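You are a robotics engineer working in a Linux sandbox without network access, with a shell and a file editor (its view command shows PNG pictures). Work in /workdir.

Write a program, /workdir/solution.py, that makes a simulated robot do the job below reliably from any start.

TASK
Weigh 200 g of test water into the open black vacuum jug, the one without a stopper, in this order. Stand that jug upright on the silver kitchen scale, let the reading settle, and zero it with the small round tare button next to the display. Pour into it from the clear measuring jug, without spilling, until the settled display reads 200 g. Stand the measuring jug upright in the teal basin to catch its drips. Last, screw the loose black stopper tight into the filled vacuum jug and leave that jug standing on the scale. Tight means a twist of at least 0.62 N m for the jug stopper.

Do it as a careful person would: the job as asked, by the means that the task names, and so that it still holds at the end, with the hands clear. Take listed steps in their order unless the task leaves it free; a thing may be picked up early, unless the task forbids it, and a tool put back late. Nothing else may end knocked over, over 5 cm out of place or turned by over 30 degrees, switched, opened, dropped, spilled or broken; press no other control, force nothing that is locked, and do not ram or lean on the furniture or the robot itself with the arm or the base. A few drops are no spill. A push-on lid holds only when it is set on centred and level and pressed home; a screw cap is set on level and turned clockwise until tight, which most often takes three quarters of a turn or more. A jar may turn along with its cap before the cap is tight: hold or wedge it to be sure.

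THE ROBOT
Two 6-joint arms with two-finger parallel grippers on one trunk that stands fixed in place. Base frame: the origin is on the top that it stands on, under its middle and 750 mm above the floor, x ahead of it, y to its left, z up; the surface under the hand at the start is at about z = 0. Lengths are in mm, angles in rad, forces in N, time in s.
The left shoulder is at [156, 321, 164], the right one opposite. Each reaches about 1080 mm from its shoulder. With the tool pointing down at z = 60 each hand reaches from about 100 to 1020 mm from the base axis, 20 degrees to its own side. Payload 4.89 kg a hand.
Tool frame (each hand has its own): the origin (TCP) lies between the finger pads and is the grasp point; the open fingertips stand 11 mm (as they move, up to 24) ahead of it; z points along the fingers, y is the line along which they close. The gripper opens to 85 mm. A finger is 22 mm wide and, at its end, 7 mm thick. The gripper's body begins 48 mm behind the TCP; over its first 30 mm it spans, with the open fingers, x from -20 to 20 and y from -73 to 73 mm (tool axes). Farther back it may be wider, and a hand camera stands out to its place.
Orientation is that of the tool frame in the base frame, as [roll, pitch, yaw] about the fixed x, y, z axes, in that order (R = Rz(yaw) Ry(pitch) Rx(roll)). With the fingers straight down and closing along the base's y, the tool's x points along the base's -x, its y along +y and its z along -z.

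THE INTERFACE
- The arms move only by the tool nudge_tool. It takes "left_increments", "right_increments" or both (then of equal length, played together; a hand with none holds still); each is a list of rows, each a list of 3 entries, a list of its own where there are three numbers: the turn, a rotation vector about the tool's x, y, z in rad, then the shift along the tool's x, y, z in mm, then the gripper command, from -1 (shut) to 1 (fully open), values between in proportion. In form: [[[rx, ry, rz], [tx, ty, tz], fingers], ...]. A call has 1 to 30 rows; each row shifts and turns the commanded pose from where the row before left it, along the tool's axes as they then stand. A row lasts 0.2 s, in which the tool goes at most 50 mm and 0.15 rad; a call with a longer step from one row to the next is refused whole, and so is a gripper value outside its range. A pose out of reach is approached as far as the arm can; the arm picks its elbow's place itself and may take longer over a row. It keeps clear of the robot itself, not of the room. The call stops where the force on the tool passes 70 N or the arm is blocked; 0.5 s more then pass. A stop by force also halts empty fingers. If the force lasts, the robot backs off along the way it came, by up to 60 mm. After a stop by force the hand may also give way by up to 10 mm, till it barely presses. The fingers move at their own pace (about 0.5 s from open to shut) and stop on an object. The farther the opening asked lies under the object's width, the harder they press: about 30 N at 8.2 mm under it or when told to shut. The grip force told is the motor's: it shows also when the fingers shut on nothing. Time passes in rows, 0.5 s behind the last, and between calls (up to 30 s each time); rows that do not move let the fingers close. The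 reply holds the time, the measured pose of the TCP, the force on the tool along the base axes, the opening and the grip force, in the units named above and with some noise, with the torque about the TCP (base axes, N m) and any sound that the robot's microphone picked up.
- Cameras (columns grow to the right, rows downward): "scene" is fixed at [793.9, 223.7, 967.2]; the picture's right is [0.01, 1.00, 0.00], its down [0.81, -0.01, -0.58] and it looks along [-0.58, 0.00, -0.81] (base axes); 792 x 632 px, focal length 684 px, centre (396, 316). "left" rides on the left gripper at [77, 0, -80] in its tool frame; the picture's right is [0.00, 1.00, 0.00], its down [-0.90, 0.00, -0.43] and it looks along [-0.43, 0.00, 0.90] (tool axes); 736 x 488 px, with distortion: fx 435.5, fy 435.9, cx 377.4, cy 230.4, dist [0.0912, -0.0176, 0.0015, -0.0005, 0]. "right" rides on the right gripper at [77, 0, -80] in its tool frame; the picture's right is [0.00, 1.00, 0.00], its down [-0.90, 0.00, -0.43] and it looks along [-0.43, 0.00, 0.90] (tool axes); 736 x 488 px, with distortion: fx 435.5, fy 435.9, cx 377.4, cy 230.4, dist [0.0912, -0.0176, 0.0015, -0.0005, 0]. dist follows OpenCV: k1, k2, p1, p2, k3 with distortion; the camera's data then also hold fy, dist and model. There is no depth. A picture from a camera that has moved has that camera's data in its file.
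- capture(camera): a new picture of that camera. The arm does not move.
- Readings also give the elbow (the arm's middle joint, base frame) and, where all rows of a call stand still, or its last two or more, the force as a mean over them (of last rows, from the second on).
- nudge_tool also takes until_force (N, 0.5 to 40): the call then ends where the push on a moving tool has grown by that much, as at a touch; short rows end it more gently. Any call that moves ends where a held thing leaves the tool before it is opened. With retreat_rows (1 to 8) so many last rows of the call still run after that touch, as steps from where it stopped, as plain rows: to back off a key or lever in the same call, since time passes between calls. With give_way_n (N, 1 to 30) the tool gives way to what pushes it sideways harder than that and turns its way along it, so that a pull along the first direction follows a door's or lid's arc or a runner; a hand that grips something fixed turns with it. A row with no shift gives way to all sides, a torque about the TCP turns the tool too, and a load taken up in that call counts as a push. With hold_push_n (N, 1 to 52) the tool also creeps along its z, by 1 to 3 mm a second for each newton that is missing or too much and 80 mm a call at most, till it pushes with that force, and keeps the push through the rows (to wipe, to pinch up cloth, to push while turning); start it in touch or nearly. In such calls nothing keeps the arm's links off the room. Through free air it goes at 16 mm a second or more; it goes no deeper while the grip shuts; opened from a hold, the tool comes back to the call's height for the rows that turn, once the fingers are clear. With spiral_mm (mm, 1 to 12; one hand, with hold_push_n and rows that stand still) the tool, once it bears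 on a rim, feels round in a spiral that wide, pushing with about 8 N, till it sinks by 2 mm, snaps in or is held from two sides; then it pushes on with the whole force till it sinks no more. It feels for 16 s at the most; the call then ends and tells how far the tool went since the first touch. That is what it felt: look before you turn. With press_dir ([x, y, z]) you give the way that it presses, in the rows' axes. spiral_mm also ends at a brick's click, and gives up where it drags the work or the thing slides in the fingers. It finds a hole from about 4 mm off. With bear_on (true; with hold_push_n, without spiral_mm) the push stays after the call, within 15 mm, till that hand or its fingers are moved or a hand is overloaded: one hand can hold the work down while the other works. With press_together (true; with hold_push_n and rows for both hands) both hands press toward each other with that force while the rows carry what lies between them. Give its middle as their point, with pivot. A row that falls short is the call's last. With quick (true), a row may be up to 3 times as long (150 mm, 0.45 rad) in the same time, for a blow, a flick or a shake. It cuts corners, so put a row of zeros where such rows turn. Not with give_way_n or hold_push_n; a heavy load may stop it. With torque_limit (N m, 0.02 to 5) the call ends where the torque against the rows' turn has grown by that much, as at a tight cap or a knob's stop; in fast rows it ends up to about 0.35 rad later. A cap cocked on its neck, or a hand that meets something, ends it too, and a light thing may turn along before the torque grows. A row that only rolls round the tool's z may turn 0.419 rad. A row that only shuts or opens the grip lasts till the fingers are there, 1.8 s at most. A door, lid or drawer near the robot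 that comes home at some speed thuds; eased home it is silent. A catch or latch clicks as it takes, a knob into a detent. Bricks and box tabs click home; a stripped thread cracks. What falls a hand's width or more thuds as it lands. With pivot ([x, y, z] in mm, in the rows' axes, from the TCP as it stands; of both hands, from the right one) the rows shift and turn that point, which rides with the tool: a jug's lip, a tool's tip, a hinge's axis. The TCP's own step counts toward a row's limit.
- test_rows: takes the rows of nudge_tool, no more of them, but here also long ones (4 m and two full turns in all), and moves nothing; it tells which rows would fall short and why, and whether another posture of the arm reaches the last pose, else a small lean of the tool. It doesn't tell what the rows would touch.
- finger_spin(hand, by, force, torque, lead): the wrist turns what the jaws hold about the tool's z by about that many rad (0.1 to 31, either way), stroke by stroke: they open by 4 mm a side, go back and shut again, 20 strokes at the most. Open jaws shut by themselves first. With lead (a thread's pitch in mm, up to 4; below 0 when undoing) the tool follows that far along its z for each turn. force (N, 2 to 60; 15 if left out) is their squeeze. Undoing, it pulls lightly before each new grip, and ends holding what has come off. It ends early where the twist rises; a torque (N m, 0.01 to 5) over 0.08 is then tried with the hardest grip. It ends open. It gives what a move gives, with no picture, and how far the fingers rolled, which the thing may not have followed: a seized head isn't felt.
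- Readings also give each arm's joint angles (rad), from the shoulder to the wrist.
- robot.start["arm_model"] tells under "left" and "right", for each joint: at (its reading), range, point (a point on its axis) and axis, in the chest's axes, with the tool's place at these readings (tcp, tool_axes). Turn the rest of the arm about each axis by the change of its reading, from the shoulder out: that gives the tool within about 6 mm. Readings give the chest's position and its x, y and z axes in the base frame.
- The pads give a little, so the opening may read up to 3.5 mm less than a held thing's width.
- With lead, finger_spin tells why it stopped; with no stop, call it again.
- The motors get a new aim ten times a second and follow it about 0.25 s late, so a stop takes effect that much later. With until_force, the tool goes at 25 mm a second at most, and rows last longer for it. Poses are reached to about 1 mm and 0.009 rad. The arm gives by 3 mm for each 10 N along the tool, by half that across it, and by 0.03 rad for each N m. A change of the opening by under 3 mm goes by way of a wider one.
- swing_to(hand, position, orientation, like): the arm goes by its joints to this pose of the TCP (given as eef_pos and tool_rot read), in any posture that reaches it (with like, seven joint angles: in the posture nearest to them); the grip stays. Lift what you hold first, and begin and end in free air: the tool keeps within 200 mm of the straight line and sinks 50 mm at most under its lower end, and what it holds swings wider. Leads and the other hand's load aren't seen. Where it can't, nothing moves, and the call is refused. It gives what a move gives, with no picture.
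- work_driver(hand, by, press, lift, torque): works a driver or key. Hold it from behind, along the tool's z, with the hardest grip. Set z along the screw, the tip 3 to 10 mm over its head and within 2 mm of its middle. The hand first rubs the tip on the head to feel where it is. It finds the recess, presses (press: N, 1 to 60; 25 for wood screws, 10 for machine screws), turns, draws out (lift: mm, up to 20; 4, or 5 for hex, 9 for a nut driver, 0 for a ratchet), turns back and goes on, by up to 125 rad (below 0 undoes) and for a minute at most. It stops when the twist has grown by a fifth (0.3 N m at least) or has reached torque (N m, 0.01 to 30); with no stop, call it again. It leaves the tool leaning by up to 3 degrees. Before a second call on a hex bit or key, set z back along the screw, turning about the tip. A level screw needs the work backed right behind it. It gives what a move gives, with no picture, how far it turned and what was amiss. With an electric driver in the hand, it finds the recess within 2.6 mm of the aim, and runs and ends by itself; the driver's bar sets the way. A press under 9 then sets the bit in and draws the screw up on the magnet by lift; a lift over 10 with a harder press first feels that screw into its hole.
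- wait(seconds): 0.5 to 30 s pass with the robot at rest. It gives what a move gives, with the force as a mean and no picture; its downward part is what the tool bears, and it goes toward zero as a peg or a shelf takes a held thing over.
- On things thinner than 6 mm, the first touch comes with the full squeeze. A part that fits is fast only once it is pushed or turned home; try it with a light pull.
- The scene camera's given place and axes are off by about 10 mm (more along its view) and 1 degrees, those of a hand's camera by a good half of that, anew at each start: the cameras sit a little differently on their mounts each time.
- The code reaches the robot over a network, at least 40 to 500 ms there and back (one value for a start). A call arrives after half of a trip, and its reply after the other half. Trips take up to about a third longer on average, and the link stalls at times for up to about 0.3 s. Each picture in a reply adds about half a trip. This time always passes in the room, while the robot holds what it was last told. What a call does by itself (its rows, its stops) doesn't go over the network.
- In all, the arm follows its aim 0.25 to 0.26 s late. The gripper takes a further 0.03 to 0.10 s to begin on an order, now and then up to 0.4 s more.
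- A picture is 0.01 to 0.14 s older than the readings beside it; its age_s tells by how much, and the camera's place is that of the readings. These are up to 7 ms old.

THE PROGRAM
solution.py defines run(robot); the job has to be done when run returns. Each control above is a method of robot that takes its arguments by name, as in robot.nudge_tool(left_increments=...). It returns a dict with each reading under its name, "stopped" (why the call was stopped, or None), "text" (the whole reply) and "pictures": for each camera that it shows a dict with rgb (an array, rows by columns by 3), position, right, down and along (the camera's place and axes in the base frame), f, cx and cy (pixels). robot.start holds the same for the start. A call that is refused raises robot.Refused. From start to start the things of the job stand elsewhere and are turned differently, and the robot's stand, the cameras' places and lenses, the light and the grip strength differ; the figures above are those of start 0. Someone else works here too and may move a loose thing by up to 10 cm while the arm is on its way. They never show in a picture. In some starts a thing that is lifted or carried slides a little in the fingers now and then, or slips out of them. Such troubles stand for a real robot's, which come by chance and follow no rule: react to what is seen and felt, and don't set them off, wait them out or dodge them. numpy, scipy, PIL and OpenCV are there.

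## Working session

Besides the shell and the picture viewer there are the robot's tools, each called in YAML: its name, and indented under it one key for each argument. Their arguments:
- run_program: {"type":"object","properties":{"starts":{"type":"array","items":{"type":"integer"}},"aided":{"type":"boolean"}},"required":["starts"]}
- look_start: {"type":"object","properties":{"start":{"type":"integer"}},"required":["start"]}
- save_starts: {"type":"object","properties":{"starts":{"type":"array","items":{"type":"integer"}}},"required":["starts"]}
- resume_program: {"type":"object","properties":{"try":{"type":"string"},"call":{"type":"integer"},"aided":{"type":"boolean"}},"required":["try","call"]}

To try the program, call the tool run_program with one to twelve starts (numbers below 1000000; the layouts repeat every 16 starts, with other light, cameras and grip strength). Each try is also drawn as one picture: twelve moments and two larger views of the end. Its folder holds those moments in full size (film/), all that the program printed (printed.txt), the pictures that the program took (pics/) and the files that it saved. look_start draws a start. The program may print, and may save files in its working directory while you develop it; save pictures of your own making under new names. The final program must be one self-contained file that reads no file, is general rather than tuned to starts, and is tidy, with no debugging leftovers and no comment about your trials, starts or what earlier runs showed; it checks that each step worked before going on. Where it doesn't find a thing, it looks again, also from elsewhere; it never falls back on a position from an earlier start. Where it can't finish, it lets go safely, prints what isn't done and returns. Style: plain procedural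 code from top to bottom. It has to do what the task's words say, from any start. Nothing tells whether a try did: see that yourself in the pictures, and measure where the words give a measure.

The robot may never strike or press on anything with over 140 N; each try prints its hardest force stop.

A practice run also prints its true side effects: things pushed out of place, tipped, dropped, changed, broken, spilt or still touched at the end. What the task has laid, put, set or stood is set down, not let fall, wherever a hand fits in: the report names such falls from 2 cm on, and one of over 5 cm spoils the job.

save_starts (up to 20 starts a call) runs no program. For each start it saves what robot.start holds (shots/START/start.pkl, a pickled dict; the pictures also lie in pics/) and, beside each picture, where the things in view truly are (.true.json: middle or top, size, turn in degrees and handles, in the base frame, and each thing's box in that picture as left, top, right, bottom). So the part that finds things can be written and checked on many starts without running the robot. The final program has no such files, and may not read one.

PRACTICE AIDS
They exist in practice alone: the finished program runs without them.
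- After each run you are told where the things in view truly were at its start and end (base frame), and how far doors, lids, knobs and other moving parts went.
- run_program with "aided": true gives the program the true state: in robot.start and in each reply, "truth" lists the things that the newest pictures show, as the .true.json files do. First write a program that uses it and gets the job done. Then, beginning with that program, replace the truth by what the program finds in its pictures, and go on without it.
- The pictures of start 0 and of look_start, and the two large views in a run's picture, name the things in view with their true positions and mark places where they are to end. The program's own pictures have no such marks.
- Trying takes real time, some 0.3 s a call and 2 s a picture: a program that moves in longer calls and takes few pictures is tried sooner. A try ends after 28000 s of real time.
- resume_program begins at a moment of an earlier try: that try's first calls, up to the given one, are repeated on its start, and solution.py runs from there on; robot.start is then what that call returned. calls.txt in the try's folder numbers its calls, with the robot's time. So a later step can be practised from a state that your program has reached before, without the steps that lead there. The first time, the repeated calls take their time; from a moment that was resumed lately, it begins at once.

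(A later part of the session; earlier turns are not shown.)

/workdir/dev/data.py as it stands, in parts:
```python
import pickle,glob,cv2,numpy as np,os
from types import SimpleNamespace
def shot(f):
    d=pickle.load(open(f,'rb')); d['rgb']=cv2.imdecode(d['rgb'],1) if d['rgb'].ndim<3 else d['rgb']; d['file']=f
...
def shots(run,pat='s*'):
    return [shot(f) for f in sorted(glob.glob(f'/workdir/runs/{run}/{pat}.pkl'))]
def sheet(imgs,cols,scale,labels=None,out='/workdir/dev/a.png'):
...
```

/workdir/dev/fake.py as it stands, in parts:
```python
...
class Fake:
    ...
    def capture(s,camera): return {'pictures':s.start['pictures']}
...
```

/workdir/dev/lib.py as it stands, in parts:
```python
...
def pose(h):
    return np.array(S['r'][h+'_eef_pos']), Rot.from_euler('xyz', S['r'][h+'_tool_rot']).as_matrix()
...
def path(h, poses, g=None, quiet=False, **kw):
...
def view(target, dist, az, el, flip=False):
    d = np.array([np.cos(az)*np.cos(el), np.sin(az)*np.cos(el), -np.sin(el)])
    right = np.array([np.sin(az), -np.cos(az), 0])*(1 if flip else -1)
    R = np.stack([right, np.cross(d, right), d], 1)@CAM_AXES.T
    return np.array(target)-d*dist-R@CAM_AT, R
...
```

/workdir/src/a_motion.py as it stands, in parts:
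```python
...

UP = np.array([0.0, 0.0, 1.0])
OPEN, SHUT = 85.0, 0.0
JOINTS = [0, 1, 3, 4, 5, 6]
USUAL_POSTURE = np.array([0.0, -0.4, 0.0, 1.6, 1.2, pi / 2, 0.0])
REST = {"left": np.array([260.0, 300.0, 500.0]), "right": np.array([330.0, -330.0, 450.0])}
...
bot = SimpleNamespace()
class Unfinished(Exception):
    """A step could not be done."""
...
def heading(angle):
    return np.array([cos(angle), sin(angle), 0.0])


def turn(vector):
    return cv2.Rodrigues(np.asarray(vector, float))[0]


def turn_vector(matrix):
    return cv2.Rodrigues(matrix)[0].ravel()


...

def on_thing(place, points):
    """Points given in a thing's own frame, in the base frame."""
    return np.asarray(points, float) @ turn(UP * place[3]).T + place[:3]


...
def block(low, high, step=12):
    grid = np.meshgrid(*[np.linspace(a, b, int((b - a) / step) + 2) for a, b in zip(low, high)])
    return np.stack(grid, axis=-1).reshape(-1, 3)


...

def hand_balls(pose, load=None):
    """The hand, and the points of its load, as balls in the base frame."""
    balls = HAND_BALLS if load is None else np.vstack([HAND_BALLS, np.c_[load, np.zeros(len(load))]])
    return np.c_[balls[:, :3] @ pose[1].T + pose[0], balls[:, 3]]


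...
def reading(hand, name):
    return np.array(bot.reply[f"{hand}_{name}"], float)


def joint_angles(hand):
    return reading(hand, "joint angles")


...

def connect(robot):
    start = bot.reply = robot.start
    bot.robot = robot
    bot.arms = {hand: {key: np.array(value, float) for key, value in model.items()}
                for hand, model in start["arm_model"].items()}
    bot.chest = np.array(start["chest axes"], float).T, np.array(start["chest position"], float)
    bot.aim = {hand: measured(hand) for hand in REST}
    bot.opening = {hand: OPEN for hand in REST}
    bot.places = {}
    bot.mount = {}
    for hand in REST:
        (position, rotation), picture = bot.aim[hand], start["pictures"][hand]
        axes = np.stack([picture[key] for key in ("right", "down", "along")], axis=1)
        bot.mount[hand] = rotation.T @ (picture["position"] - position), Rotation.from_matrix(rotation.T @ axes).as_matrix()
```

View /workdir/dev/a.png

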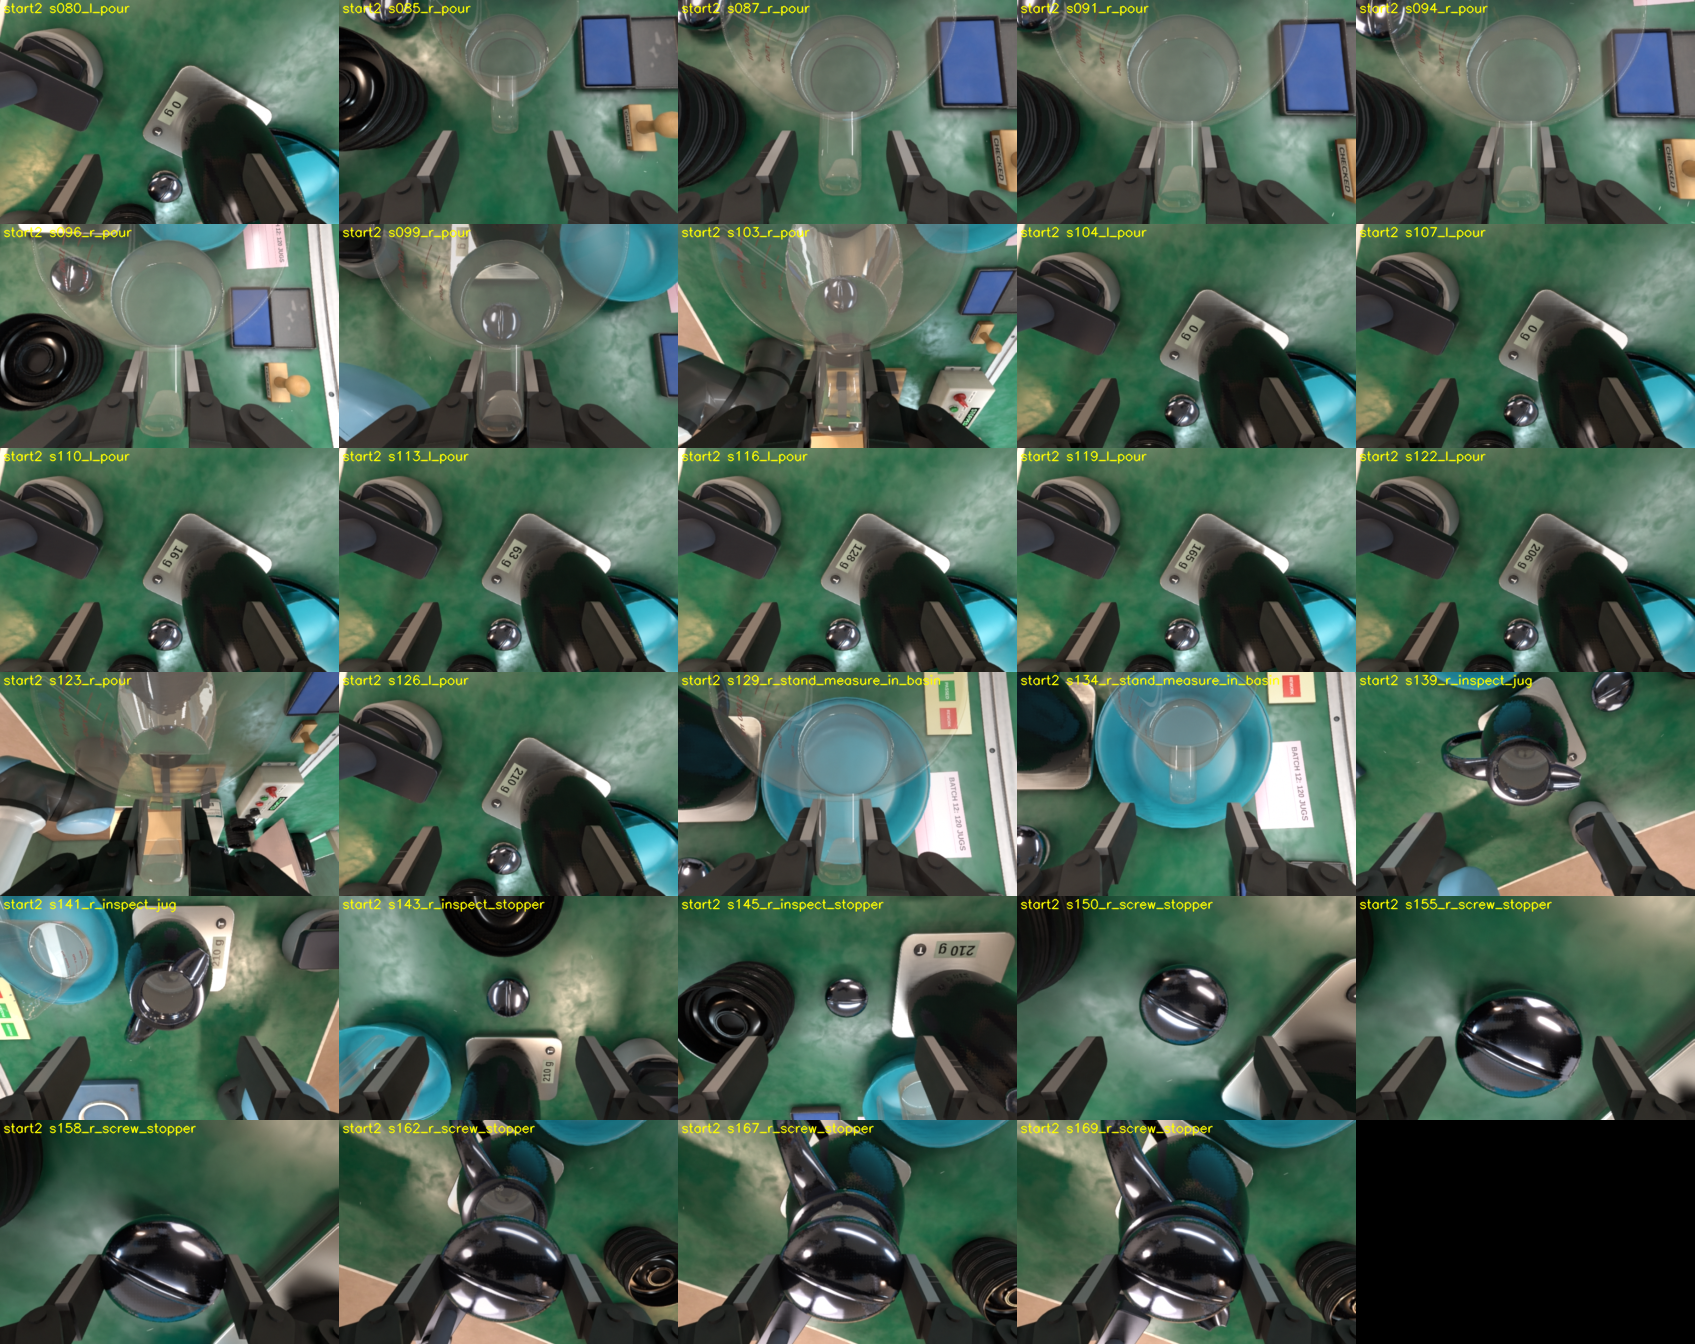

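```bash
cd /workdir
cat runs/009_start2/pics/$(ls runs/009_start2/pics | grep json | sed -n 8p) | head -c 900; echo
cat > src/b_vision.py <<'E'
# ---------------------------------------------------------------- cameras

def look(hand):
    """A new picture of a hand's camera."""
    picture = bot.robot.capture(camera=hand)["pictures"][hand]
    lens = np.array([[picture["f"], 0, picture["cx"]], [0, picture.get("fy", picture["f"]), picture["cy"]], [0, 0, 1]])
    return SimpleNamespace(hand=hand, rgb=np.ascontiguousarray(picture["rgb"]), given=given_pose(picture), lens=lens,
                           distortion=np.array(picture.get("dist", np.zeros(5)), float), width=width(hand))


def camera(shot):
    return compose(shot.given, bot.correction[shot.hand])


def project(shot, points):
    """Columns and rows at which points show in a picture, and whether they lie within it."""
    x, y, z = np.moveaxis(seen_from(camera(shot), points), -1, 0)
    x, y = x / np.maximum(z, 1), y / np.maximum(z, 1)
    square = np.minimum(x * x + y * y, 2)
    k1, k2, p1, p2, k3 = shot.distortion
    stretch = 1 + square * (k1 + square * (k2 + square * k3))
    column = (x * stretch + 2 * p1 * x * y + p2 * (square + 2 * x * x)) * shot.lens[0, 0] + shot.lens[0, 2]
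    row = (y * stretch + 2 * p2 * x * y + p1 * (square + 2 * y * y)) * shot.lens[1, 1] + shot.lens[1, 2]
    rows, columns = shot.rgb.shape[:2]
    return column, row, (z > 1) & (column > 2) & (row > 2) & (column < columns - 3) & (row < rows - 3)


def sample(shot, image, points):
    """What an image, the size of the picture, holds at a grid of points; zero outside."""
    column, row, inside = project(shot, points)
    return cv2.remap(image, np.where(inside, column, -9).astype(np.float32), row.astype(np.float32), cv2.INTER_LINEAR)


def bench_grid(step):
    x, y = np.meshgrid(np.arange(*BENCH[0], step), np.arange(*BENCH[1], step), indexing="ij")
    return np.stack([x, y, np.zeros(x.shape)], axis=-1)


def bench_matches(shots, reach, step=1.25, half=18):
    """Pairs of places at which two pictures put the same patch of the bench's grain."""
    grid, plans = bench_grid(step), []
    for shot in shots:
        grey = np.log(cv2.cvtColor(shot.rgb, cv2.COLOR_RGB2GRAY).astype(np.float32) + 10)
        grain = cv2.GaussianBlur(grey, (0, 0), 1.0) - cv2.GaussianBlur(grey, (0, 0), 6.0)
        plans.append((sample(shot, np.clip(grain, -0.12, 0.12), grid), project(shot, grid)[2]))
    wide, matches = half + int(reach / step), []
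    for a, b in combinations(range(len(shots)), 2):
        both = cv2.erode((plans[a][1] & plans[b][1]).astype(np.uint8), np.ones((2 * wide + 1,) * 2), borderValue=0)
        for i, j in np.argwhere(both[::half, ::half]) * half:
            likeness = cv2.matchTemplate(plans[b][0][i - wide:i + wide + 1, j - wide:j + wide + 1],
                                         plans[a][0][i - half:i + half + 1, j - half:j + half + 1], cv2.TM_CCOEFF_NORMED)
            _, best, _, (column, row) = cv2.minMaxLoc(likeness)
            if best > 0.6 and 0 < min(row, column) and max(row, column) < len(likeness) - 1:
                lines = likeness[row - 1:row + 2, column], likeness[row, column - 1:column + 2]
                fine = [(line[0] - line[2]) / (2 * (line[0] - 2 * line[1] + line[2]) - 1e-9) for line in lines]
                matches.append((a, b, grid[i, j], grid[i, j] + np.r_[np.add((row, column), fine) - wide + half, 0] * step))
    return matches


def calibrate(hand, shots):
    """Find how the camera really sits on the hand: all its pictures must agree about the bench."""
    def on_bench(change, given, rays):
        position = given[0] + given[1] @ change[:3]
        rays = np.einsum("nij,nj->ni", given[1] @ turn(change[3:] / 500), rays)
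        return position[:, :2] - rays[:, :2] * position[:, 2:] / rays[:, 2:]

    change = np.zeros(6)
    for reach, scatter in ((26, 2.0), (6, 0.5)):
        matches = bench_matches(shots, reach)
        if len(matches) < 30:
            raise Unfinished(f"the {hand} camera shows too little to be calibrated")
        ends = []
        for k in (0, 1):
            given = [np.array([shots[match[k]].given[part] for match in matches]) for part in (0, 1)]
            ends.append((given, np.array([seen_from(camera(shots[match[k]]), match[k + 2]) for match in matches])))
        change = least_squares(lambda c: np.r_[(on_bench(c, *ends[0]) - on_bench(c, *ends[1])).ravel(), c / 20],
                               change, loss="cauchy", f_scale=scatter).x
        bot.correction[hand] = change[:3], turn(change[3:] / 500)
        if DEBUG: r = np.linalg.norm(on_bench(change, *ends[0]) - on_bench(change, *ends[1]), axis=1); print(hand, len(matches), change, np.percentile(r, [25, 50, 75]))


def viewpoint(hand, target, distance, towards, pitch):
    """The tool's pose at which its camera looks at the target along a heading, pitched down."""
    along = heading(towards) * cos(pitch) - UP * sin(pitch)
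    right = heading(towards + pi / 2)
    lens = np.asarray(target, float) - distance * along, np.stack([right, np.cross(along, right), along], axis=1)
    return compose(lens, inverse(bot.mount[hand]))


E
python3 - <<'E'
s=open('/workdir/src/a_motion.py').read()
s=s.replace('from types import SimpleNamespace\n','from itertools import combinations\nfrom types import SimpleNamespace\n')
s=s.replace('''def on_thing(place, points):
    """Points given in a thing's own frame, in the base frame."""
    return np.asarray(points, float) @ turn(UP * place[3]).T + place[:3]
''','''def frame(place):
    return place[:3], turn(UP * place[3])


def compose(outer, inner):
    return outer[0] + outer[1] @ inner[0], outer[1] @ inner[1]


def inverse(pose):
    return -pose[0] @ pose[1], pose[1].T


def carried(pose, points):
    """Points given in a pose's own frame, in the frame around it."""
    return np.asarray(points, float) @ pose[1].T + pose[0]


def seen_from(pose, points):
    return (points - pose[0]) @ pose[1]


def on_thing(place, points):
    return carried(frame(place), points)
''')
s=s.replace('''UP = np.array([0.0, 0.0, 1.0])
''','''UP = np.array([0.0, 0.0, 1.0])
BENCH = (60, 700), (-560, 720)
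''')
s=s.replace('''def joint_angles(hand):''','''def width(hand):
    return float(reading(hand, "width"))


def joint_angles(hand):''')
old=s[s.index('    bot.mount = {}\n'):]
s=s.replace(old,'''    bot.mount = {hand: compose(inverse(bot.aim[hand]), given_pose(start["pictures"][hand])) for hand in REST}
    bot.correction = {hand: (np.zeros(3), np.eye(3)) for hand in REST}


''')
s=s.replace('''def connect(robot):''','''def given_pose(picture):
    """The camera's place and axes as the robot tells them."""
    axes = np.stack([picture[key] for key in ("right", "down", "along")], axis=1)
    return np.array(picture["position"], float), Rotation.from_matrix(axes).as_matrix()


def connect(robot):''')
open('/workdir/src/a_motion.py','w').write(s)
E
cat > dev/vis.py <<'E'
import sys; sys.path.insert(0,'/workdir/dev')
from data import *
import data,time
DEBUG=False
exec(open('/workdir/src/a_motion.py').read()); exec(open('/workdir/src/b_vision.py').read())
np.set_printoptions(precision=2,suppress=True,linewidth=200)
def load(run,pat='s*'):
    S=data.shots(run,pat)
    for s in S:
        if not hasattr(s,'given'): s.given=compose(s.tool,s.mount)
    return S
def setup(run,fresh=False):
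    f=f'/workdir/runs/{run}/calib.pk'
    bot.correction={h:(np.zeros(3),np.eye(3)) for h in REST}; bot.places={}; bot.mount={}
    for h in REST:
        S=load(run,f's0[0-3]*_{h[0]}_survey'); bot.mount[h]=S[0].mount
        if fresh or not os.path.exists(f): calibrate(h,S)
    if fresh or not os.path.exists(f): pickle.dump(bot.correction,open(f,'wb'))
    bot.correction=pickle.load(open(f,'rb'))
E
cat > dev/t_cal.py <<'E'
exec(open('/workdir/dev/vis.py').read())
DEBUG=True
for run in sys.argv[1:]:
    t=time.time(); print(run); setup(run,True); print(time.time()-t)
E
python3 dev/t_cal.py 008_start0 009_start0 008_start2 009_start2
```

```text
{"position": [169.7, 288.5, 551.4], "right": [-0.0001, 1.0, 0.0032], "down": [0.9849, -0.0005, 0.1734], "along": [0.1734, 0.0031, -0.9849], "f": 435.5, "cx": 377.4, "cy": 230.4, "fy": 435.9, "dist": [0.0912, -0.0176, 0.0015, -0.0005, 0], "model": "radial", "age_s": 0.025}
008_start0
left 1239 [ 3.68 -0.88  5.    1.4  -9.5   0.79] [1.49 2.72 7.14]
left 1080 [ 2.66  0.76 -0.19  1.29 -8.74  1.4 ] [0.8  1.47 3.18]
right 1211 [ 0.81  2.33  6.18  4.8  -3.46  7.24] [0.81 1.49 3.9 ]
right 1187 [ 0.55  1.3   5.99  3.68 -3.24  7.15] [0.69 1.16 2.27]
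4.897969007492065
009_start0
left 1240 [  3.98  -0.11   3.38   1.76 -10.18   1.69] [1.61 3.16 7.47]
left 1082 [  3.5    1.14  -0.2    1.96 -10.19   2.23] [1.23 2.2  3.14]
right 1243 [ 2.04  1.2   2.99  3.18 -4.11  5.99] [0.71 1.32 4.12]
right 1196 [ 1.39 -0.52  2.54  1.47 -3.54  6.05] [0.52 0.96 2.06]
4.950984716415405
008_start2
left 1307 [-1.61 -5.36 -1.81 -0.65  5.96 -0.89] [0.75 1.73 4.79]
left 1224 [-1.68 -4.69 -4.77 -0.88  6.06 -0.98] [0.28 0.6  2.35]
right 1324 [ 5.75  1.93  3.52 -3.5   2.78 -2.59] [1.65 2.9  9.23]
right 1048 [ 4.98  3.47  1.   -3.05  3.45 -2.87] [0.76 1.5  3.12]
4.528814077377319
009_start2
left 1295 [-1.53 -5.79 -2.11 -1.19  5.92 -1.99] [1.02 2.14 4.73]
left 1240 [-2.11 -6.01 -5.23 -2.26  6.63 -2.33] [0.59 0.95 2.89]
right 1344 [ 6.06  2.35  3.6  -3.2   2.68 -1.3 ] [1.69 2.88 8.85]
right 1057 [ 5.69  4.05  1.03 -2.57  3.01 -1.54] [0.81 1.47 3.  ]
4.723157167434692
```

```bash
cd /workdir && ls runs/009_start0/pics | head -12; cat > /tmp/t.py <<'E'
exec(open('/workdir/dev/vis.py').read())
import json
for run in ('008_start0','009_start0'):
    S=load(run)[:12]; J=[j for j in sorted(glob.glob(f'/workdir/runs/{run}/pics/*.json')) if 'true' not in j and '/000_' not in j]
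    for s,j in zip(S,J):
        d=json.load(open(j)); g=given_pose(d); print(os.path.basename(j),os.path.basename(s.file),g[0]-s.given[0],1000*turn_vector(g[1].T@s.given[1]),d['age_s'],g[0])
E
python3 /tmp/t.py
```

```text
000_left.json
000_left.png
000_right.json
000_right.png
000_scene.json
000_scene.png
005_right.json
005_right.png
008_right.json
008_right.png
011_right.json
011_right.png
005_right.json s004_r_survey.pkl [ 1.08 -0.16  0.03] [-5.87 -0.08 -0.34] 0.019 [ 168.4 -151.2  553.2]
008_right.json s006_r_survey.pkl [ 0.42 -0.07  0.33] [-0.42 -1.05  0.75] 0.022 [ 299.5 -179.3  528.3]
011_right.json s008_r_survey.pkl [-0.6  -0.35  0.09] [ 2.12  1.05 -0.08] 0.049 [ 330.  -322.2  526.5]
015_right.json s011_r_survey.pkl [ 0.77 -0.75  0.09] [-1.21  1.86 -0.3 ] 0.045 [331.3 -59.8 525.8]
019_left.json s014_l_survey.pkl [ 0.42  0.34 -0.06] [-0.27 -0.41 -0.56] 0.023 [165.7 289.6 551.9]
021_left.json s016_l_survey.pkl [-0.06 -0.13 -0.21] [1.96 0.86 0.27] 0.026 [298.  261.5 525.6]
024_left.json s018_l_survey.pkl [-0.8   1.67  0.05] [ 2.47 -0.07 -1.5 ] 0.042 [279.2 160.1 525.2]
028_left.json s021_l_survey.pkl [-1.2  -1.07  0.15] [-0.28  2.3   0.95] 0.022 [278.2 280.7 525.4]
005_right.json s004_r_survey.pkl [ 0.28 -0.38  0.14] [-1.77 -0.28  1.37] 0.022 [ 167.6 -150.9  553.4]
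008_right.json s006_r_survey.pkl [ 0.1  -0.32 -0.39] [ 1.44 -0.62 -0.48] 0.025 [ 299.4 -179.7  528.1]
011_right.json s008_r_survey.pkl [-0.39 -0.41  0.24] [ 1.39  0.86 -0.52] 0.029 [ 329.7 -322.9  526.4]
015_right.json s011_r_survey.pkl [ 0.99 -0.71 -0.  ] [-0.25  0.51 -0.24] 0.045 [331.1 -59.  525.3]
019_left.json s014_l_survey.pkl [ 0.32 -0.06  0.14] [ 0.91  0.   -0.24] 0.039 [165.5 290.1 551.9]
021_left.json s016_l_survey.pkl [-0.    0.31 -0.09] [ 2.4   0.82 -1.15] 0.039 [298.2 261.8 525.9]
024_left.json s018_l_survey.pkl [-1.05  1.71  0.41] [ 1.62 -0.23 -0.9 ] 0.039 [278.5 158.9 524.9]
028_left.json s021_l_survey.pkl [-1.4  -1.17  0.35] [-1.35  2.21  0.64] 0.026 [278.1 280.3 525.2]
032_left.json s024_l_inspect_scale.pkl [0.43 0.1  0.07] [-0.31 -0.31 -0.13] 0.029 [170.4 176.1 328.5]
035_left.json s026_l_inspect_scale.pkl [-0.38  1.53 -0.15] [ 2.05 -0.64 -2.27] 0.042 [199.   77.5 319.6]
037_left.json s028_l_inspect_jug.pkl [ 0.41 -0.07  0.31] [-0.38 -0.43 -0.49] 0.049 [247.  395.8 410.5]
040_left.json s030_l_inspect_jug.pkl [-0.66  1.44  0.15] [ 1.51 -0.27 -1.06] 0.025 [298.1 323.1 410.2]
```

```bash
cd /workdir && python3 - <<'E'
s=open('dev/vis.py').read()
s=s.replace('''        if not hasattr(s,'given'): s.given=compose(s.tool,s.mount)
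''','''        if not hasattr(s,'given'):
            import json
            J=[j for j in sorted(glob.glob(f'/workdir/runs/{run}/pics/*.json')) if 'true' not in j and '/000_' not in j]
            s.given=given_pose(json.load(open(J[sorted(glob.glob(f'/workdir/runs/{run}/s*.pkl')).index(s.file)])))
''')
open('dev/vis.py','w').write(s)
E
python3 dev/t_cal.py 008_start0 009_start0 008_start2 009_start2
```

```text
008_start0
left 1225 [ 3.65 -1.42  2.9   2.29 -9.21  3.38] [1.42 2.73 7.02]
left 1107 [ 3.26  1.41 -2.8   3.05 -8.85  3.68] [0.52 1.31 3.25]
right 1212 [ 1.73  0.81  0.22  2.89 -3.81  5.38] [0.6  1.2  3.88]
right 1197 [ 1.16 -1.49 -0.24  0.66 -3.27  5.1 ] [0.32 0.75 2.07]
4.585393905639648
009_start0
left 1229 [ 3.79 -1.23  2.18  2.41 -9.09  1.88] [1.54 2.67 7.5 ]
left 1117 [ 3.17  1.61 -3.2   3.22 -8.7   2.64] [0.5  1.31 3.19]
right 1238 [ 1.63  0.64 -0.1   2.58 -3.81  5.04] [0.66 1.24 3.99]
right 1201 [ 0.87 -1.58 -0.56  0.41 -3.11  4.9 ] [0.4  0.82 2.04]
3.603829860687256
008_start2
left 1301 [-0.59 -5.22 -2.45  0.43  5.96 -0.08] [0.74 1.77 4.61]
left 1252 [-0.68 -4.37 -5.49  0.32  6.08 -0.14] [0.24 0.57 2.67]
right 1328 [ 6.11  1.65  2.75 -3.3   2.5  -0.15] [1.53 2.79 8.74]
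right 1055 [ 5.18  2.62  0.82 -3.28  3.25 -0.14] [0.54 1.3  3.08]
3.4980154037475586
009_start2
left 1281 [-0.63 -5.13 -2.68  0.48  5.94  0.02] [0.75 1.73 4.58]
left 1242 [-0.67 -4.34 -5.65  0.31  6.03 -0.04] [0.24 0.53 2.54]
right 1331 [ 6.02  1.99  1.79 -3.01  2.54  0.29] [1.51 2.87 8.83]
right 1074 [ 5.27  3.12 -0.35 -2.85  3.15  0.19] [0.57 1.35 3.11]
3.664830446243286
```

```bash
cd /workdir && cat > /tmp/t.py <<'E'
exec(open('/workdir/dev/vis.py').read())
ims=[];L=[]
for run,h in (('009_start0','l'),('009_start2','r')):
    setup(run); S=load(run,f's0[0-3]*_{h}_survey'); M=bench_matches(S,10); G=bench_grid(1.25)
    for a,b in combinations(range(4),2):
        im=(sample(S[a],S[a].rgb,G)//2+sample(S[b],S[b].rgb,G)//2).copy()
        for m in M:
            if m[:2]==(a,b):
                p=(m[2][:2]-G[0,0,:2])/1.25; q=p+(m[3]-m[2])[:2]*6
                cv2.circle(im,(int(p[1]),int(p[0])),2,(255,255,0),-1); cv2.line(im,(int(p[1]),int(p[0])),(int(q[1]),int(q[0])),(255,0,0),2)
        ims.append(im[:,350:] if h=='l' else im[:,:674]); L.append(f'{run} {a}{b}')
sheet(ims,3,0.75,L)
E
python3 /tmp/t.py
```

```text
(no output)
```

View /workdir/dev/a.png

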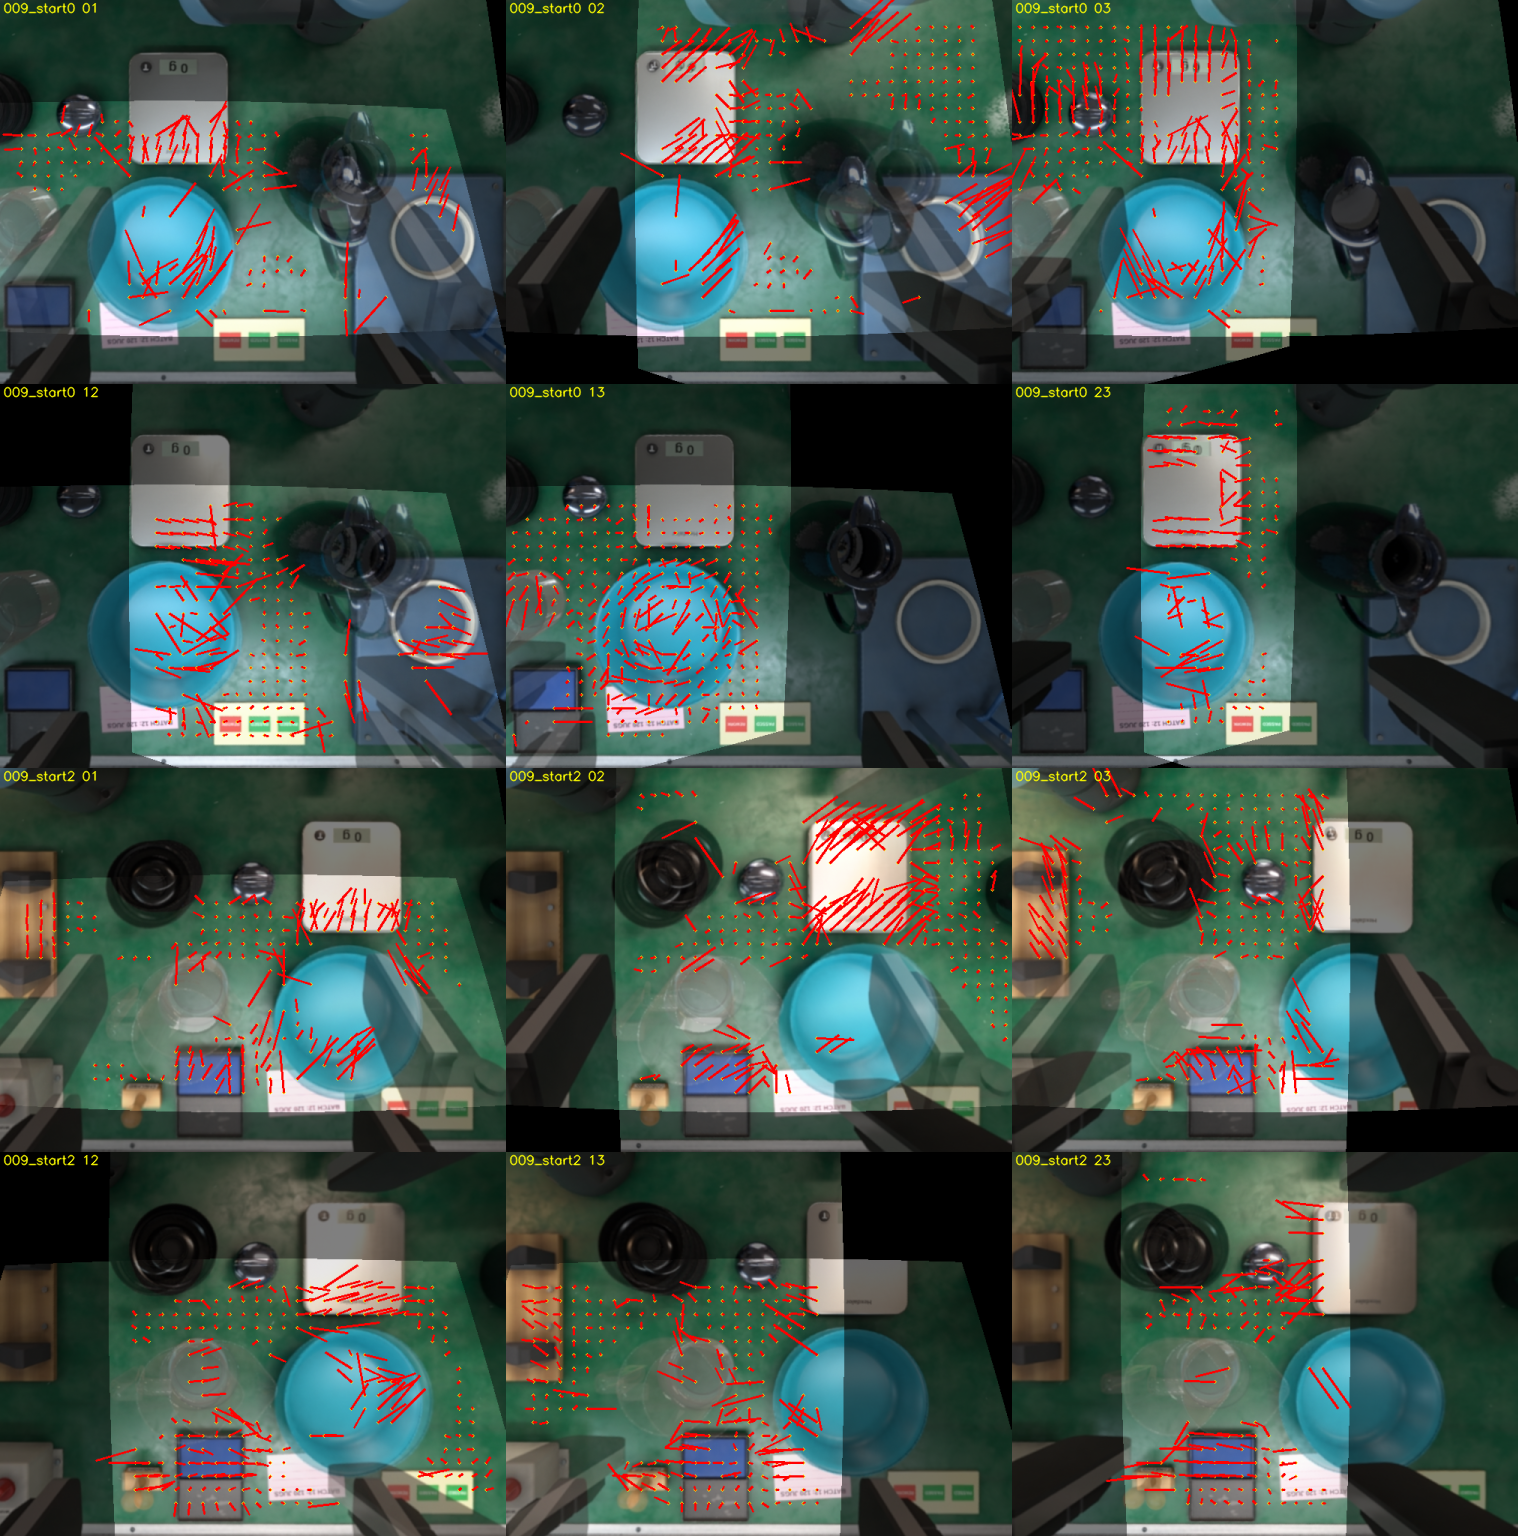

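```bash
cd /workdir && python3 - <<'E'
s=open('src/b_vision.py').read()
s=s.replace('''def bench_matches(''','''def bare_bench(shot):
    """Where a picture shows the green of the bench."""
    red, green, blue = cv2.split(cv2.GaussianBlur(shot.rgb.astype(np.float32), (0, 0), 1.5))
    return ((green > 1.1 * red) & (green > 1.06 * blue) & (green > 25)).astype(np.float32)


def bench_matches(''')
s=s.replace('''        grain = cv2.GaussianBlur(grey, (0, 0), 1.0) - cv2.GaussianBlur(grey, (0, 0), 6.0)
        plans.append((sample(shot, np.clip(grain, -0.12, 0.12), grid), project(shot, grid)[2]))
''','''        bare = cv2.erode(bare_bench(shot), np.ones((7, 7)))
        around = cv2.GaussianBlur(grey * bare, (0, 0), 5) / (cv2.GaussianBlur(bare, (0, 0), 5) + 1e-3)
        grain = np.clip(cv2.GaussianBlur(grey, (0, 0), 0.8) - around, -0.1, 0.1) * bare
        plans.append((sample(shot, grain, grid), cv2.blur(sample(shot, bare, grid), (2 * half + 1,) * 2) > 0.85))
''')
s=s.replace('''        both = cv2.erode((plans[a][1] & plans[b][1]).astype(np.uint8), np.ones((2 * wide + 1,) * 2), borderValue=0)
        for i, j in np.argwhere(both[::half, ::half]) * half:
''','''        both = (plans[a][1] & plans[b][1])[wide:-wide:12, wide:-wide:12]
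        for i, j in np.argwhere(both) * 12 + wide:
''')
s=s.replace('((26, 2.0), (6, 0.5))','((26, 1.0), (5, 0.3))').replace('c / 20]','c * scatter / 10]')
open('src/b_vision.py','w').write(s)
E
python3 dev/t_cal.py 008_start0 009_start0 008_start2 009_start2
```

```text
008_start0
left 810 [ 3.32  2.31 -3.46  3.61 -9.04  4.35] [0.19 0.34 0.72]
left 956 [ 3.49  2.45 -3.5   3.7  -9.17  4.29] [0.17 0.31 0.71]
right 1643 [ 1.23 -2.35 -0.1  -0.14 -3.34  5.14] [0.19 0.31 0.48]
right 1730 [ 1.19 -2.25 -0.2  -0.06 -3.3   5.16] [0.17 0.28 0.47]
3.9563558101654053
009_start0
left 812 [ 3.16  2.27 -3.86  3.58 -8.83  3.29] [0.2  0.33 0.67]
left 946 [ 3.35  2.33 -3.82  3.62 -8.99  3.25] [0.18 0.32 0.69]
right 1642 [ 0.8  -2.34 -0.39 -0.33 -3.04  5.02] [0.25 0.4  0.59]
right 1719 [ 0.78 -2.45 -0.48 -0.44 -3.04  5.  ] [0.25 0.39 0.59]
3.415527105331421
008_start2
left 1604 [-1.01 -4.55 -5.86  0.08  6.3   0.2 ] [0.16 0.28 0.48]
left 1767 [-0.91 -4.35 -5.91  0.25  6.23  0.15] [0.14 0.25 0.46]
right 1121 [ 5.6   3.32  0.35 -2.86  2.82 -0.03] [0.23 0.4  0.64]
right 1285 [ 5.52  3.17  0.43 -3.    2.92 -0.02] [0.22 0.4  0.69]
4.2460901737213135
009_start2
left 1629 [-1.04 -4.5  -5.96  0.11  6.28  0.28] [0.16 0.28 0.48]
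left 1776 [-0.97 -4.36 -5.95  0.23  6.24  0.23] [0.14 0.24 0.42]
right 1131 [ 5.41  3.48 -0.71 -2.74  2.99  0.22] [0.27 0.42 0.69]
right 1295 [ 5.32  3.32 -0.62 -2.89  3.1   0.26] [0.25 0.42 0.72]
4.449665069580078
```

```bash
cd /workdir
cat > /tmp/t.py <<'E'
exec(open('/workdir/dev/vis.py').read())
def rect(s,place,z,R,res=0.25):
    x,y=np.meshgrid(np.arange(-R,R,res),np.arange(R,-R,-res)); P=on_thing(place,np.stack([x,y,np.full(x.shape,z)],-1))
    im=(255*(sample(s,s.rgb,P)/255.)**0.6).astype(np.uint8)
    for t in range(-R,R,10):
        k=int((t+R)/res); l=12 if t%50==0 else 6
        cv2.line(im,(k,int(R/res)-l),(k,int(R/res)+l),(255,255,0),1); cv2.line(im,(int(R/res)-l,k),(int(R/res)+l,k),(255,255,0),1)
    return im
ims=[];L=[]
for run in ('009_start0','009_start2'):
    setup(run)
    for s in load(run,'s0[23]*jug*')[1:4]:
        ims.append(rect(s,s.places['jug'],198,110,0.4)); L.append(s.file[-40:])
sheet(ims,3,1,L)
E
python3 /tmp/t.py
```

```text
(no output)
```

View /workdir/dev/a.png

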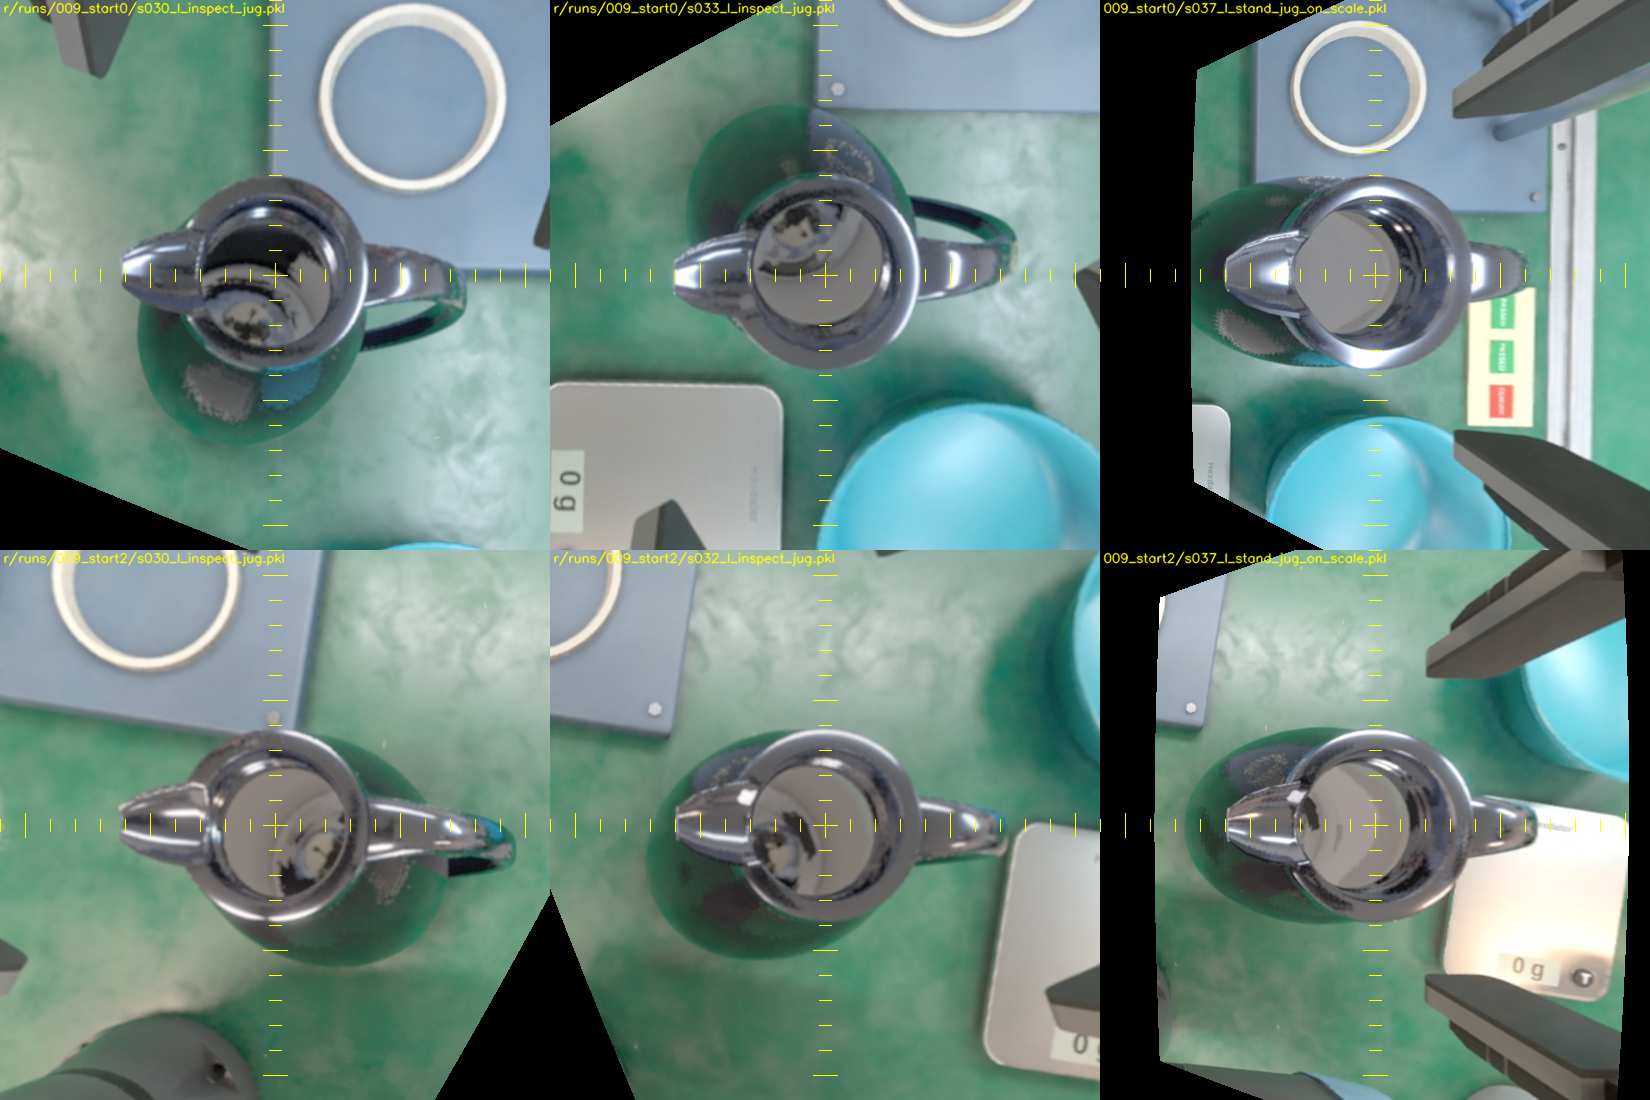

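```bash
cd /workdir && python3 - <<'E'
s=open('src/b_vision.py').read()
s+='''# ---------------------------------------------------------------- finding things

def edge_field(rgb):
    """For each pixel, how clear an edge it lies on and which way that runs, as a complex number of twice its angle."""
    image = cv2.GaussianBlur(np.log(rgb.astype(np.float32) + 20), (0, 0), 0.9)
    down, across = np.gradient(image, axis=(0, 1))
    field = blurred(((down - 1j * across) ** 2).sum(axis=2), 1.0)
    strength = np.sqrt(np.abs(field))
    strongest = cv2.blur(cv2.dilate(strength, np.ones((7, 7))), (5, 5))
    return field / (strength + 1e-6) / (strongest + 0.012)


def blurred(field, sigma):
    pair = np.ascontiguousarray(field, np.complex64).view(np.float32).reshape(*field.shape, 2)
    return cv2.GaussianBlur(pair, (0, 0), sigma).view(np.complex64)[..., 0]


def finger_mask(shot):
    """Where the hand's own fingers hide the view."""
    mask, half = np.zeros(shot.rgb.shape[:2], np.uint8), shot.width / 2
    tool = compose(shot.given, inverse(bot.mount[shot.hand]))
    for side in (-1, 1):
        for low, high in (((-12, half - 1, -30), (12, half + 10, fingertip(shot.width) + 1)),
                          ((-14, half + 1, -55), (15, half + 22, fingertip(shot.width) - 30)), ((-20, 0, -70), (20, 75, -42))):
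            column, row, _ = project(shot, carried(tool, block(low, high) * (1, side, 1)))
            cv2.fillConvexPoly(mask, cv2.convexHull(np.c_[column, row].astype(np.int32)), 1)
    return mask > 0


def agreement(shot, field, points, tangents):
    """How well the picture's edges run along lines given by points and tangents; NaN where they are not in view."""
    column, row, inside = project(shot, points)
    ahead = project(shot, points + tangents)
    way = ahead[0] - column + 1j * (ahead[1] - row)
    pair = cv2.remap(field[..., None].view(np.float32), column.astype(np.float32), row.astype(np.float32), cv2.INTER_LINEAR)
    along = pair.view(np.complex64)[..., 0] * np.conj(way / (np.abs(way) + 1e-9)) ** 2
    return np.where(inside, along.real * (np.maximum(along.real, 0) / (np.abs(along) + 1e-6)) ** 3, np.nan)


'''
open('src/b_vision.py','w').write(s)
s=open('src/a_motion.py').read()
s=s.replace('''def hand_balls(''','''def fingertip(opening):
    """How far the fingertips stand ahead of the TCP."""
    return np.interp(opening, [0, 30, 55, 71, 85], [23, 23, 20, 16.5, 11])


def hand_balls(''')
open('src/a_motion.py','w').write(s)
E
cat > dev/t_rings.py <<'E'
exec(open('/workdir/dev/vis.py').read())
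RUNS=sys.argv[1:]
spec={'jug':('s0[2-7]*jug*',(20,75),(150,215)),'measure':('s0[0-8]*_r_*',(35,70),(-5,155)),'stopper':('s[01]*_r_*sto*r',(20,45),(-5,40)),'basin':('s0[0-2]*',(60,120),(-5,70)),'stack':('s0[0-1]*_r_*',(10,70),(50,125))}
ims=[];L=[]
for name,(pat,(r0,r1),(z0,z1)) in spec.items():
    R=np.arange(r0,r1,0.5); Z=np.arange(z1,z0,-1.0); acc=np.zeros((2,len(Z),len(R))); cnt=np.zeros_like(acc)
    for run in RUNS:
        setup(run)
        for s in load(run,pat):
            p=s.places[name]
            if p is None or p[2]>(20 if name=='jug' else 1) or (name=='jug' and s.width<84): continue
            F=edge_field(s.rgb); F[finger_mask(s)]=np.nan
            e=seen_from(frame(p),camera(s)[0]); a0=np.arctan2(e[1],e[0])
            A=a0+np.linspace(-pi/2,1.5*pi,48,endpoint=False)+pi/48
            rr,zz=np.meshgrid(R,Z); rr=rr.ravel()[:,None]; zz=zz.ravel()[:,None]
            P=on_thing(p,np.stack([rr*cos(A),rr*sin(A),zz+0*A],-1)); T=np.stack([-sin(A+p[3]),cos(A+p[3]),0*A],-1)
            g=agreement(s,F,P,T).reshape(len(Z),len(R),2,24)
            acc+=np.nansum(g,-1).transpose(2,0,1); cnt+=np.isfinite(g).sum(-1).transpose(2,0,1)
    m=acc/np.maximum(cnt,1)
    for lab,mm in (('near',m[0]),('far',m[1]),('all',m.mean(0))):
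        pk=(mm==cv2.dilate(mm,np.ones((9,7))))&(mm>0.16)
        print(name,lab,[(float(R[j]),float(Z[i]),round(float(mm[i,j]),2)) for i,j in sorted(np.argwhere(pk),key=lambda ij:-mm[tuple(ij)])[:8]])
        ims.append(cv2.resize(cv2.applyColorMap(np.clip(mm*450,0,255).astype(np.uint8),cv2.COLORMAP_TURBO)[...,::-1],None,fx=1.25,fy=2.5)); L.append(f'{name} {lab} r{r0} z{z1}')
sheet(ims,9,1,L)
s=load(RUNS[-1],'s08*_r_*')[0]; F=edge_field(s.rgb); im=s.rgb.copy(); im[finger_mask(s),0]=150
sheet([im,np.abs(F)*255]+[np.abs(edge_field(s.rgb))*255 for s in load(RUNS[-1],'s07*measure')[:2]],2,1,out='/workdir/dev/b.png')
E
python3 dev/t_rings.py 009_start0 009_start2
```

```text
jug near [(28.0, 190.0, 0.45), (38.0, 198.0, 0.4), (55.0, 151.0, 0.23), (52.5, 161.0, 0.21), (23.5, 154.0, 0.17), (71.5, 158.0, 0.17)]
jug far [(28.5, 178.0, 0.61), (31.5, 196.0, 0.53), (37.5, 200.0, 0.49), (31.5, 185.0, 0.31), (48.5, 167.0, 0.31), (53.5, 151.0, 0.27), (60.0, 151.0, 0.2)]
jug all [(30.0, 199.0, 0.47), (38.0, 199.0, 0.44), (28.0, 179.0, 0.44), (33.0, 207.0, 0.34), (50.5, 163.0, 0.24), (53.5, 151.0, 0.24), (44.5, 184.0, 0.22)]
measure near [(50.0, 3.0, 0.55), (51.5, 57.0, 0.43), (59.5, 146.0, 0.39), (41.5, 16.0, 0.35), (43.5, 38.0, 0.34), (52.5, 41.0, 0.32), (59.5, 128.0, 0.25), (57.5, 99.0, 0.25)]
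measure far [(41.0, 16.0, 0.61), (49.5, 60.0, 0.52), (59.5, 146.0, 0.44), (53.5, 17.0, 0.37), (47.0, 22.0, 0.32), (67.5, 117.0, 0.18)]
measure all [(41.5, 15.0, 0.47), (51.5, 57.0, 0.46), (48.5, -1.0, 0.43), (59.5, 146.0, 0.42), (51.5, 11.0, 0.4), (52.5, 19.0, 0.4), (43.0, 36.0, 0.32), (45.5, 26.0, 0.29)]
stopper near [(34.5, 24.0, 0.55), (27.5, 1.0, 0.3), (35.0, -3.0, 0.23), (27.5, 25.0, 0.22), (25.5, 12.0, 0.22), (25.5, 19.0, 0.21), (30.0, 26.0, 0.21), (21.0, 29.0, 0.19)]
stopper far [(34.0, 25.0, 0.66), (28.0, 7.0, 0.24), (20.5, 18.0, 0.23), (33.5, -4.0, 0.22), (24.5, -3.0, 0.17)]
stopper all [(34.5, 24.0, 0.6), (29.0, 5.0, 0.26), (24.5, 37.0, 0.24), (25.5, 12.0, 0.23), (26.0, -4.0, 0.22), (33.5, -4.0, 0.22), (20.0, 20.0, 0.19)]
basin near [(111.0, 55.0, 0.79), (77.0, 6.0, 0.56), (100.0, 47.0, 0.42), (84.5, 2.0, 0.4), (72.5, 59.0, 0.24), (99.5, -4.0, 0.23), (67.5, 8.0, 0.2), (65.5, -1.0, 0.2)]
basin far [(110.5, 52.0, 0.75), (74.0, 20.0, 0.54), (92.0, 18.0, 0.19)]
basin all [(110.5, 53.0, 0.77), (78.5, 13.0, 0.52), (101.5, 52.0, 0.39), (93.0, 16.0, 0.31), (99.0, -4.0, 0.23), (105.0, 6.0, 0.21)]
stack near [(39.0, 80.0, 0.67), (52.0, 83.0, 0.62), (31.5, 83.0, 0.61), (56.5, 109.0, 0.58), (61.5, 51.0, 0.57), (20.0, 95.0, 0.56), (61.0, 80.0, 0.53), (15.5, 89.0, 0.49)]
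stack far [(57.0, 107.0, 0.9), (32.0, 83.0, 0.61), (52.0, 82.0, 0.6), (39.5, 77.0, 0.52), (46.5, 104.0, 0.48), (64.0, 64.0, 0.47), (15.5, 85.0, 0.47), (56.5, 86.0, 0.45)]
stack all [(56.5, 108.0, 0.73), (31.5, 84.0, 0.61), (52.0, 82.0, 0.61), (39.0, 79.0, 0.59), (61.5, 55.0, 0.51), (61.5, 70.0, 0.49), (15.0, 87.0, 0.47), (19.5, 93.0, 0.47)]
```

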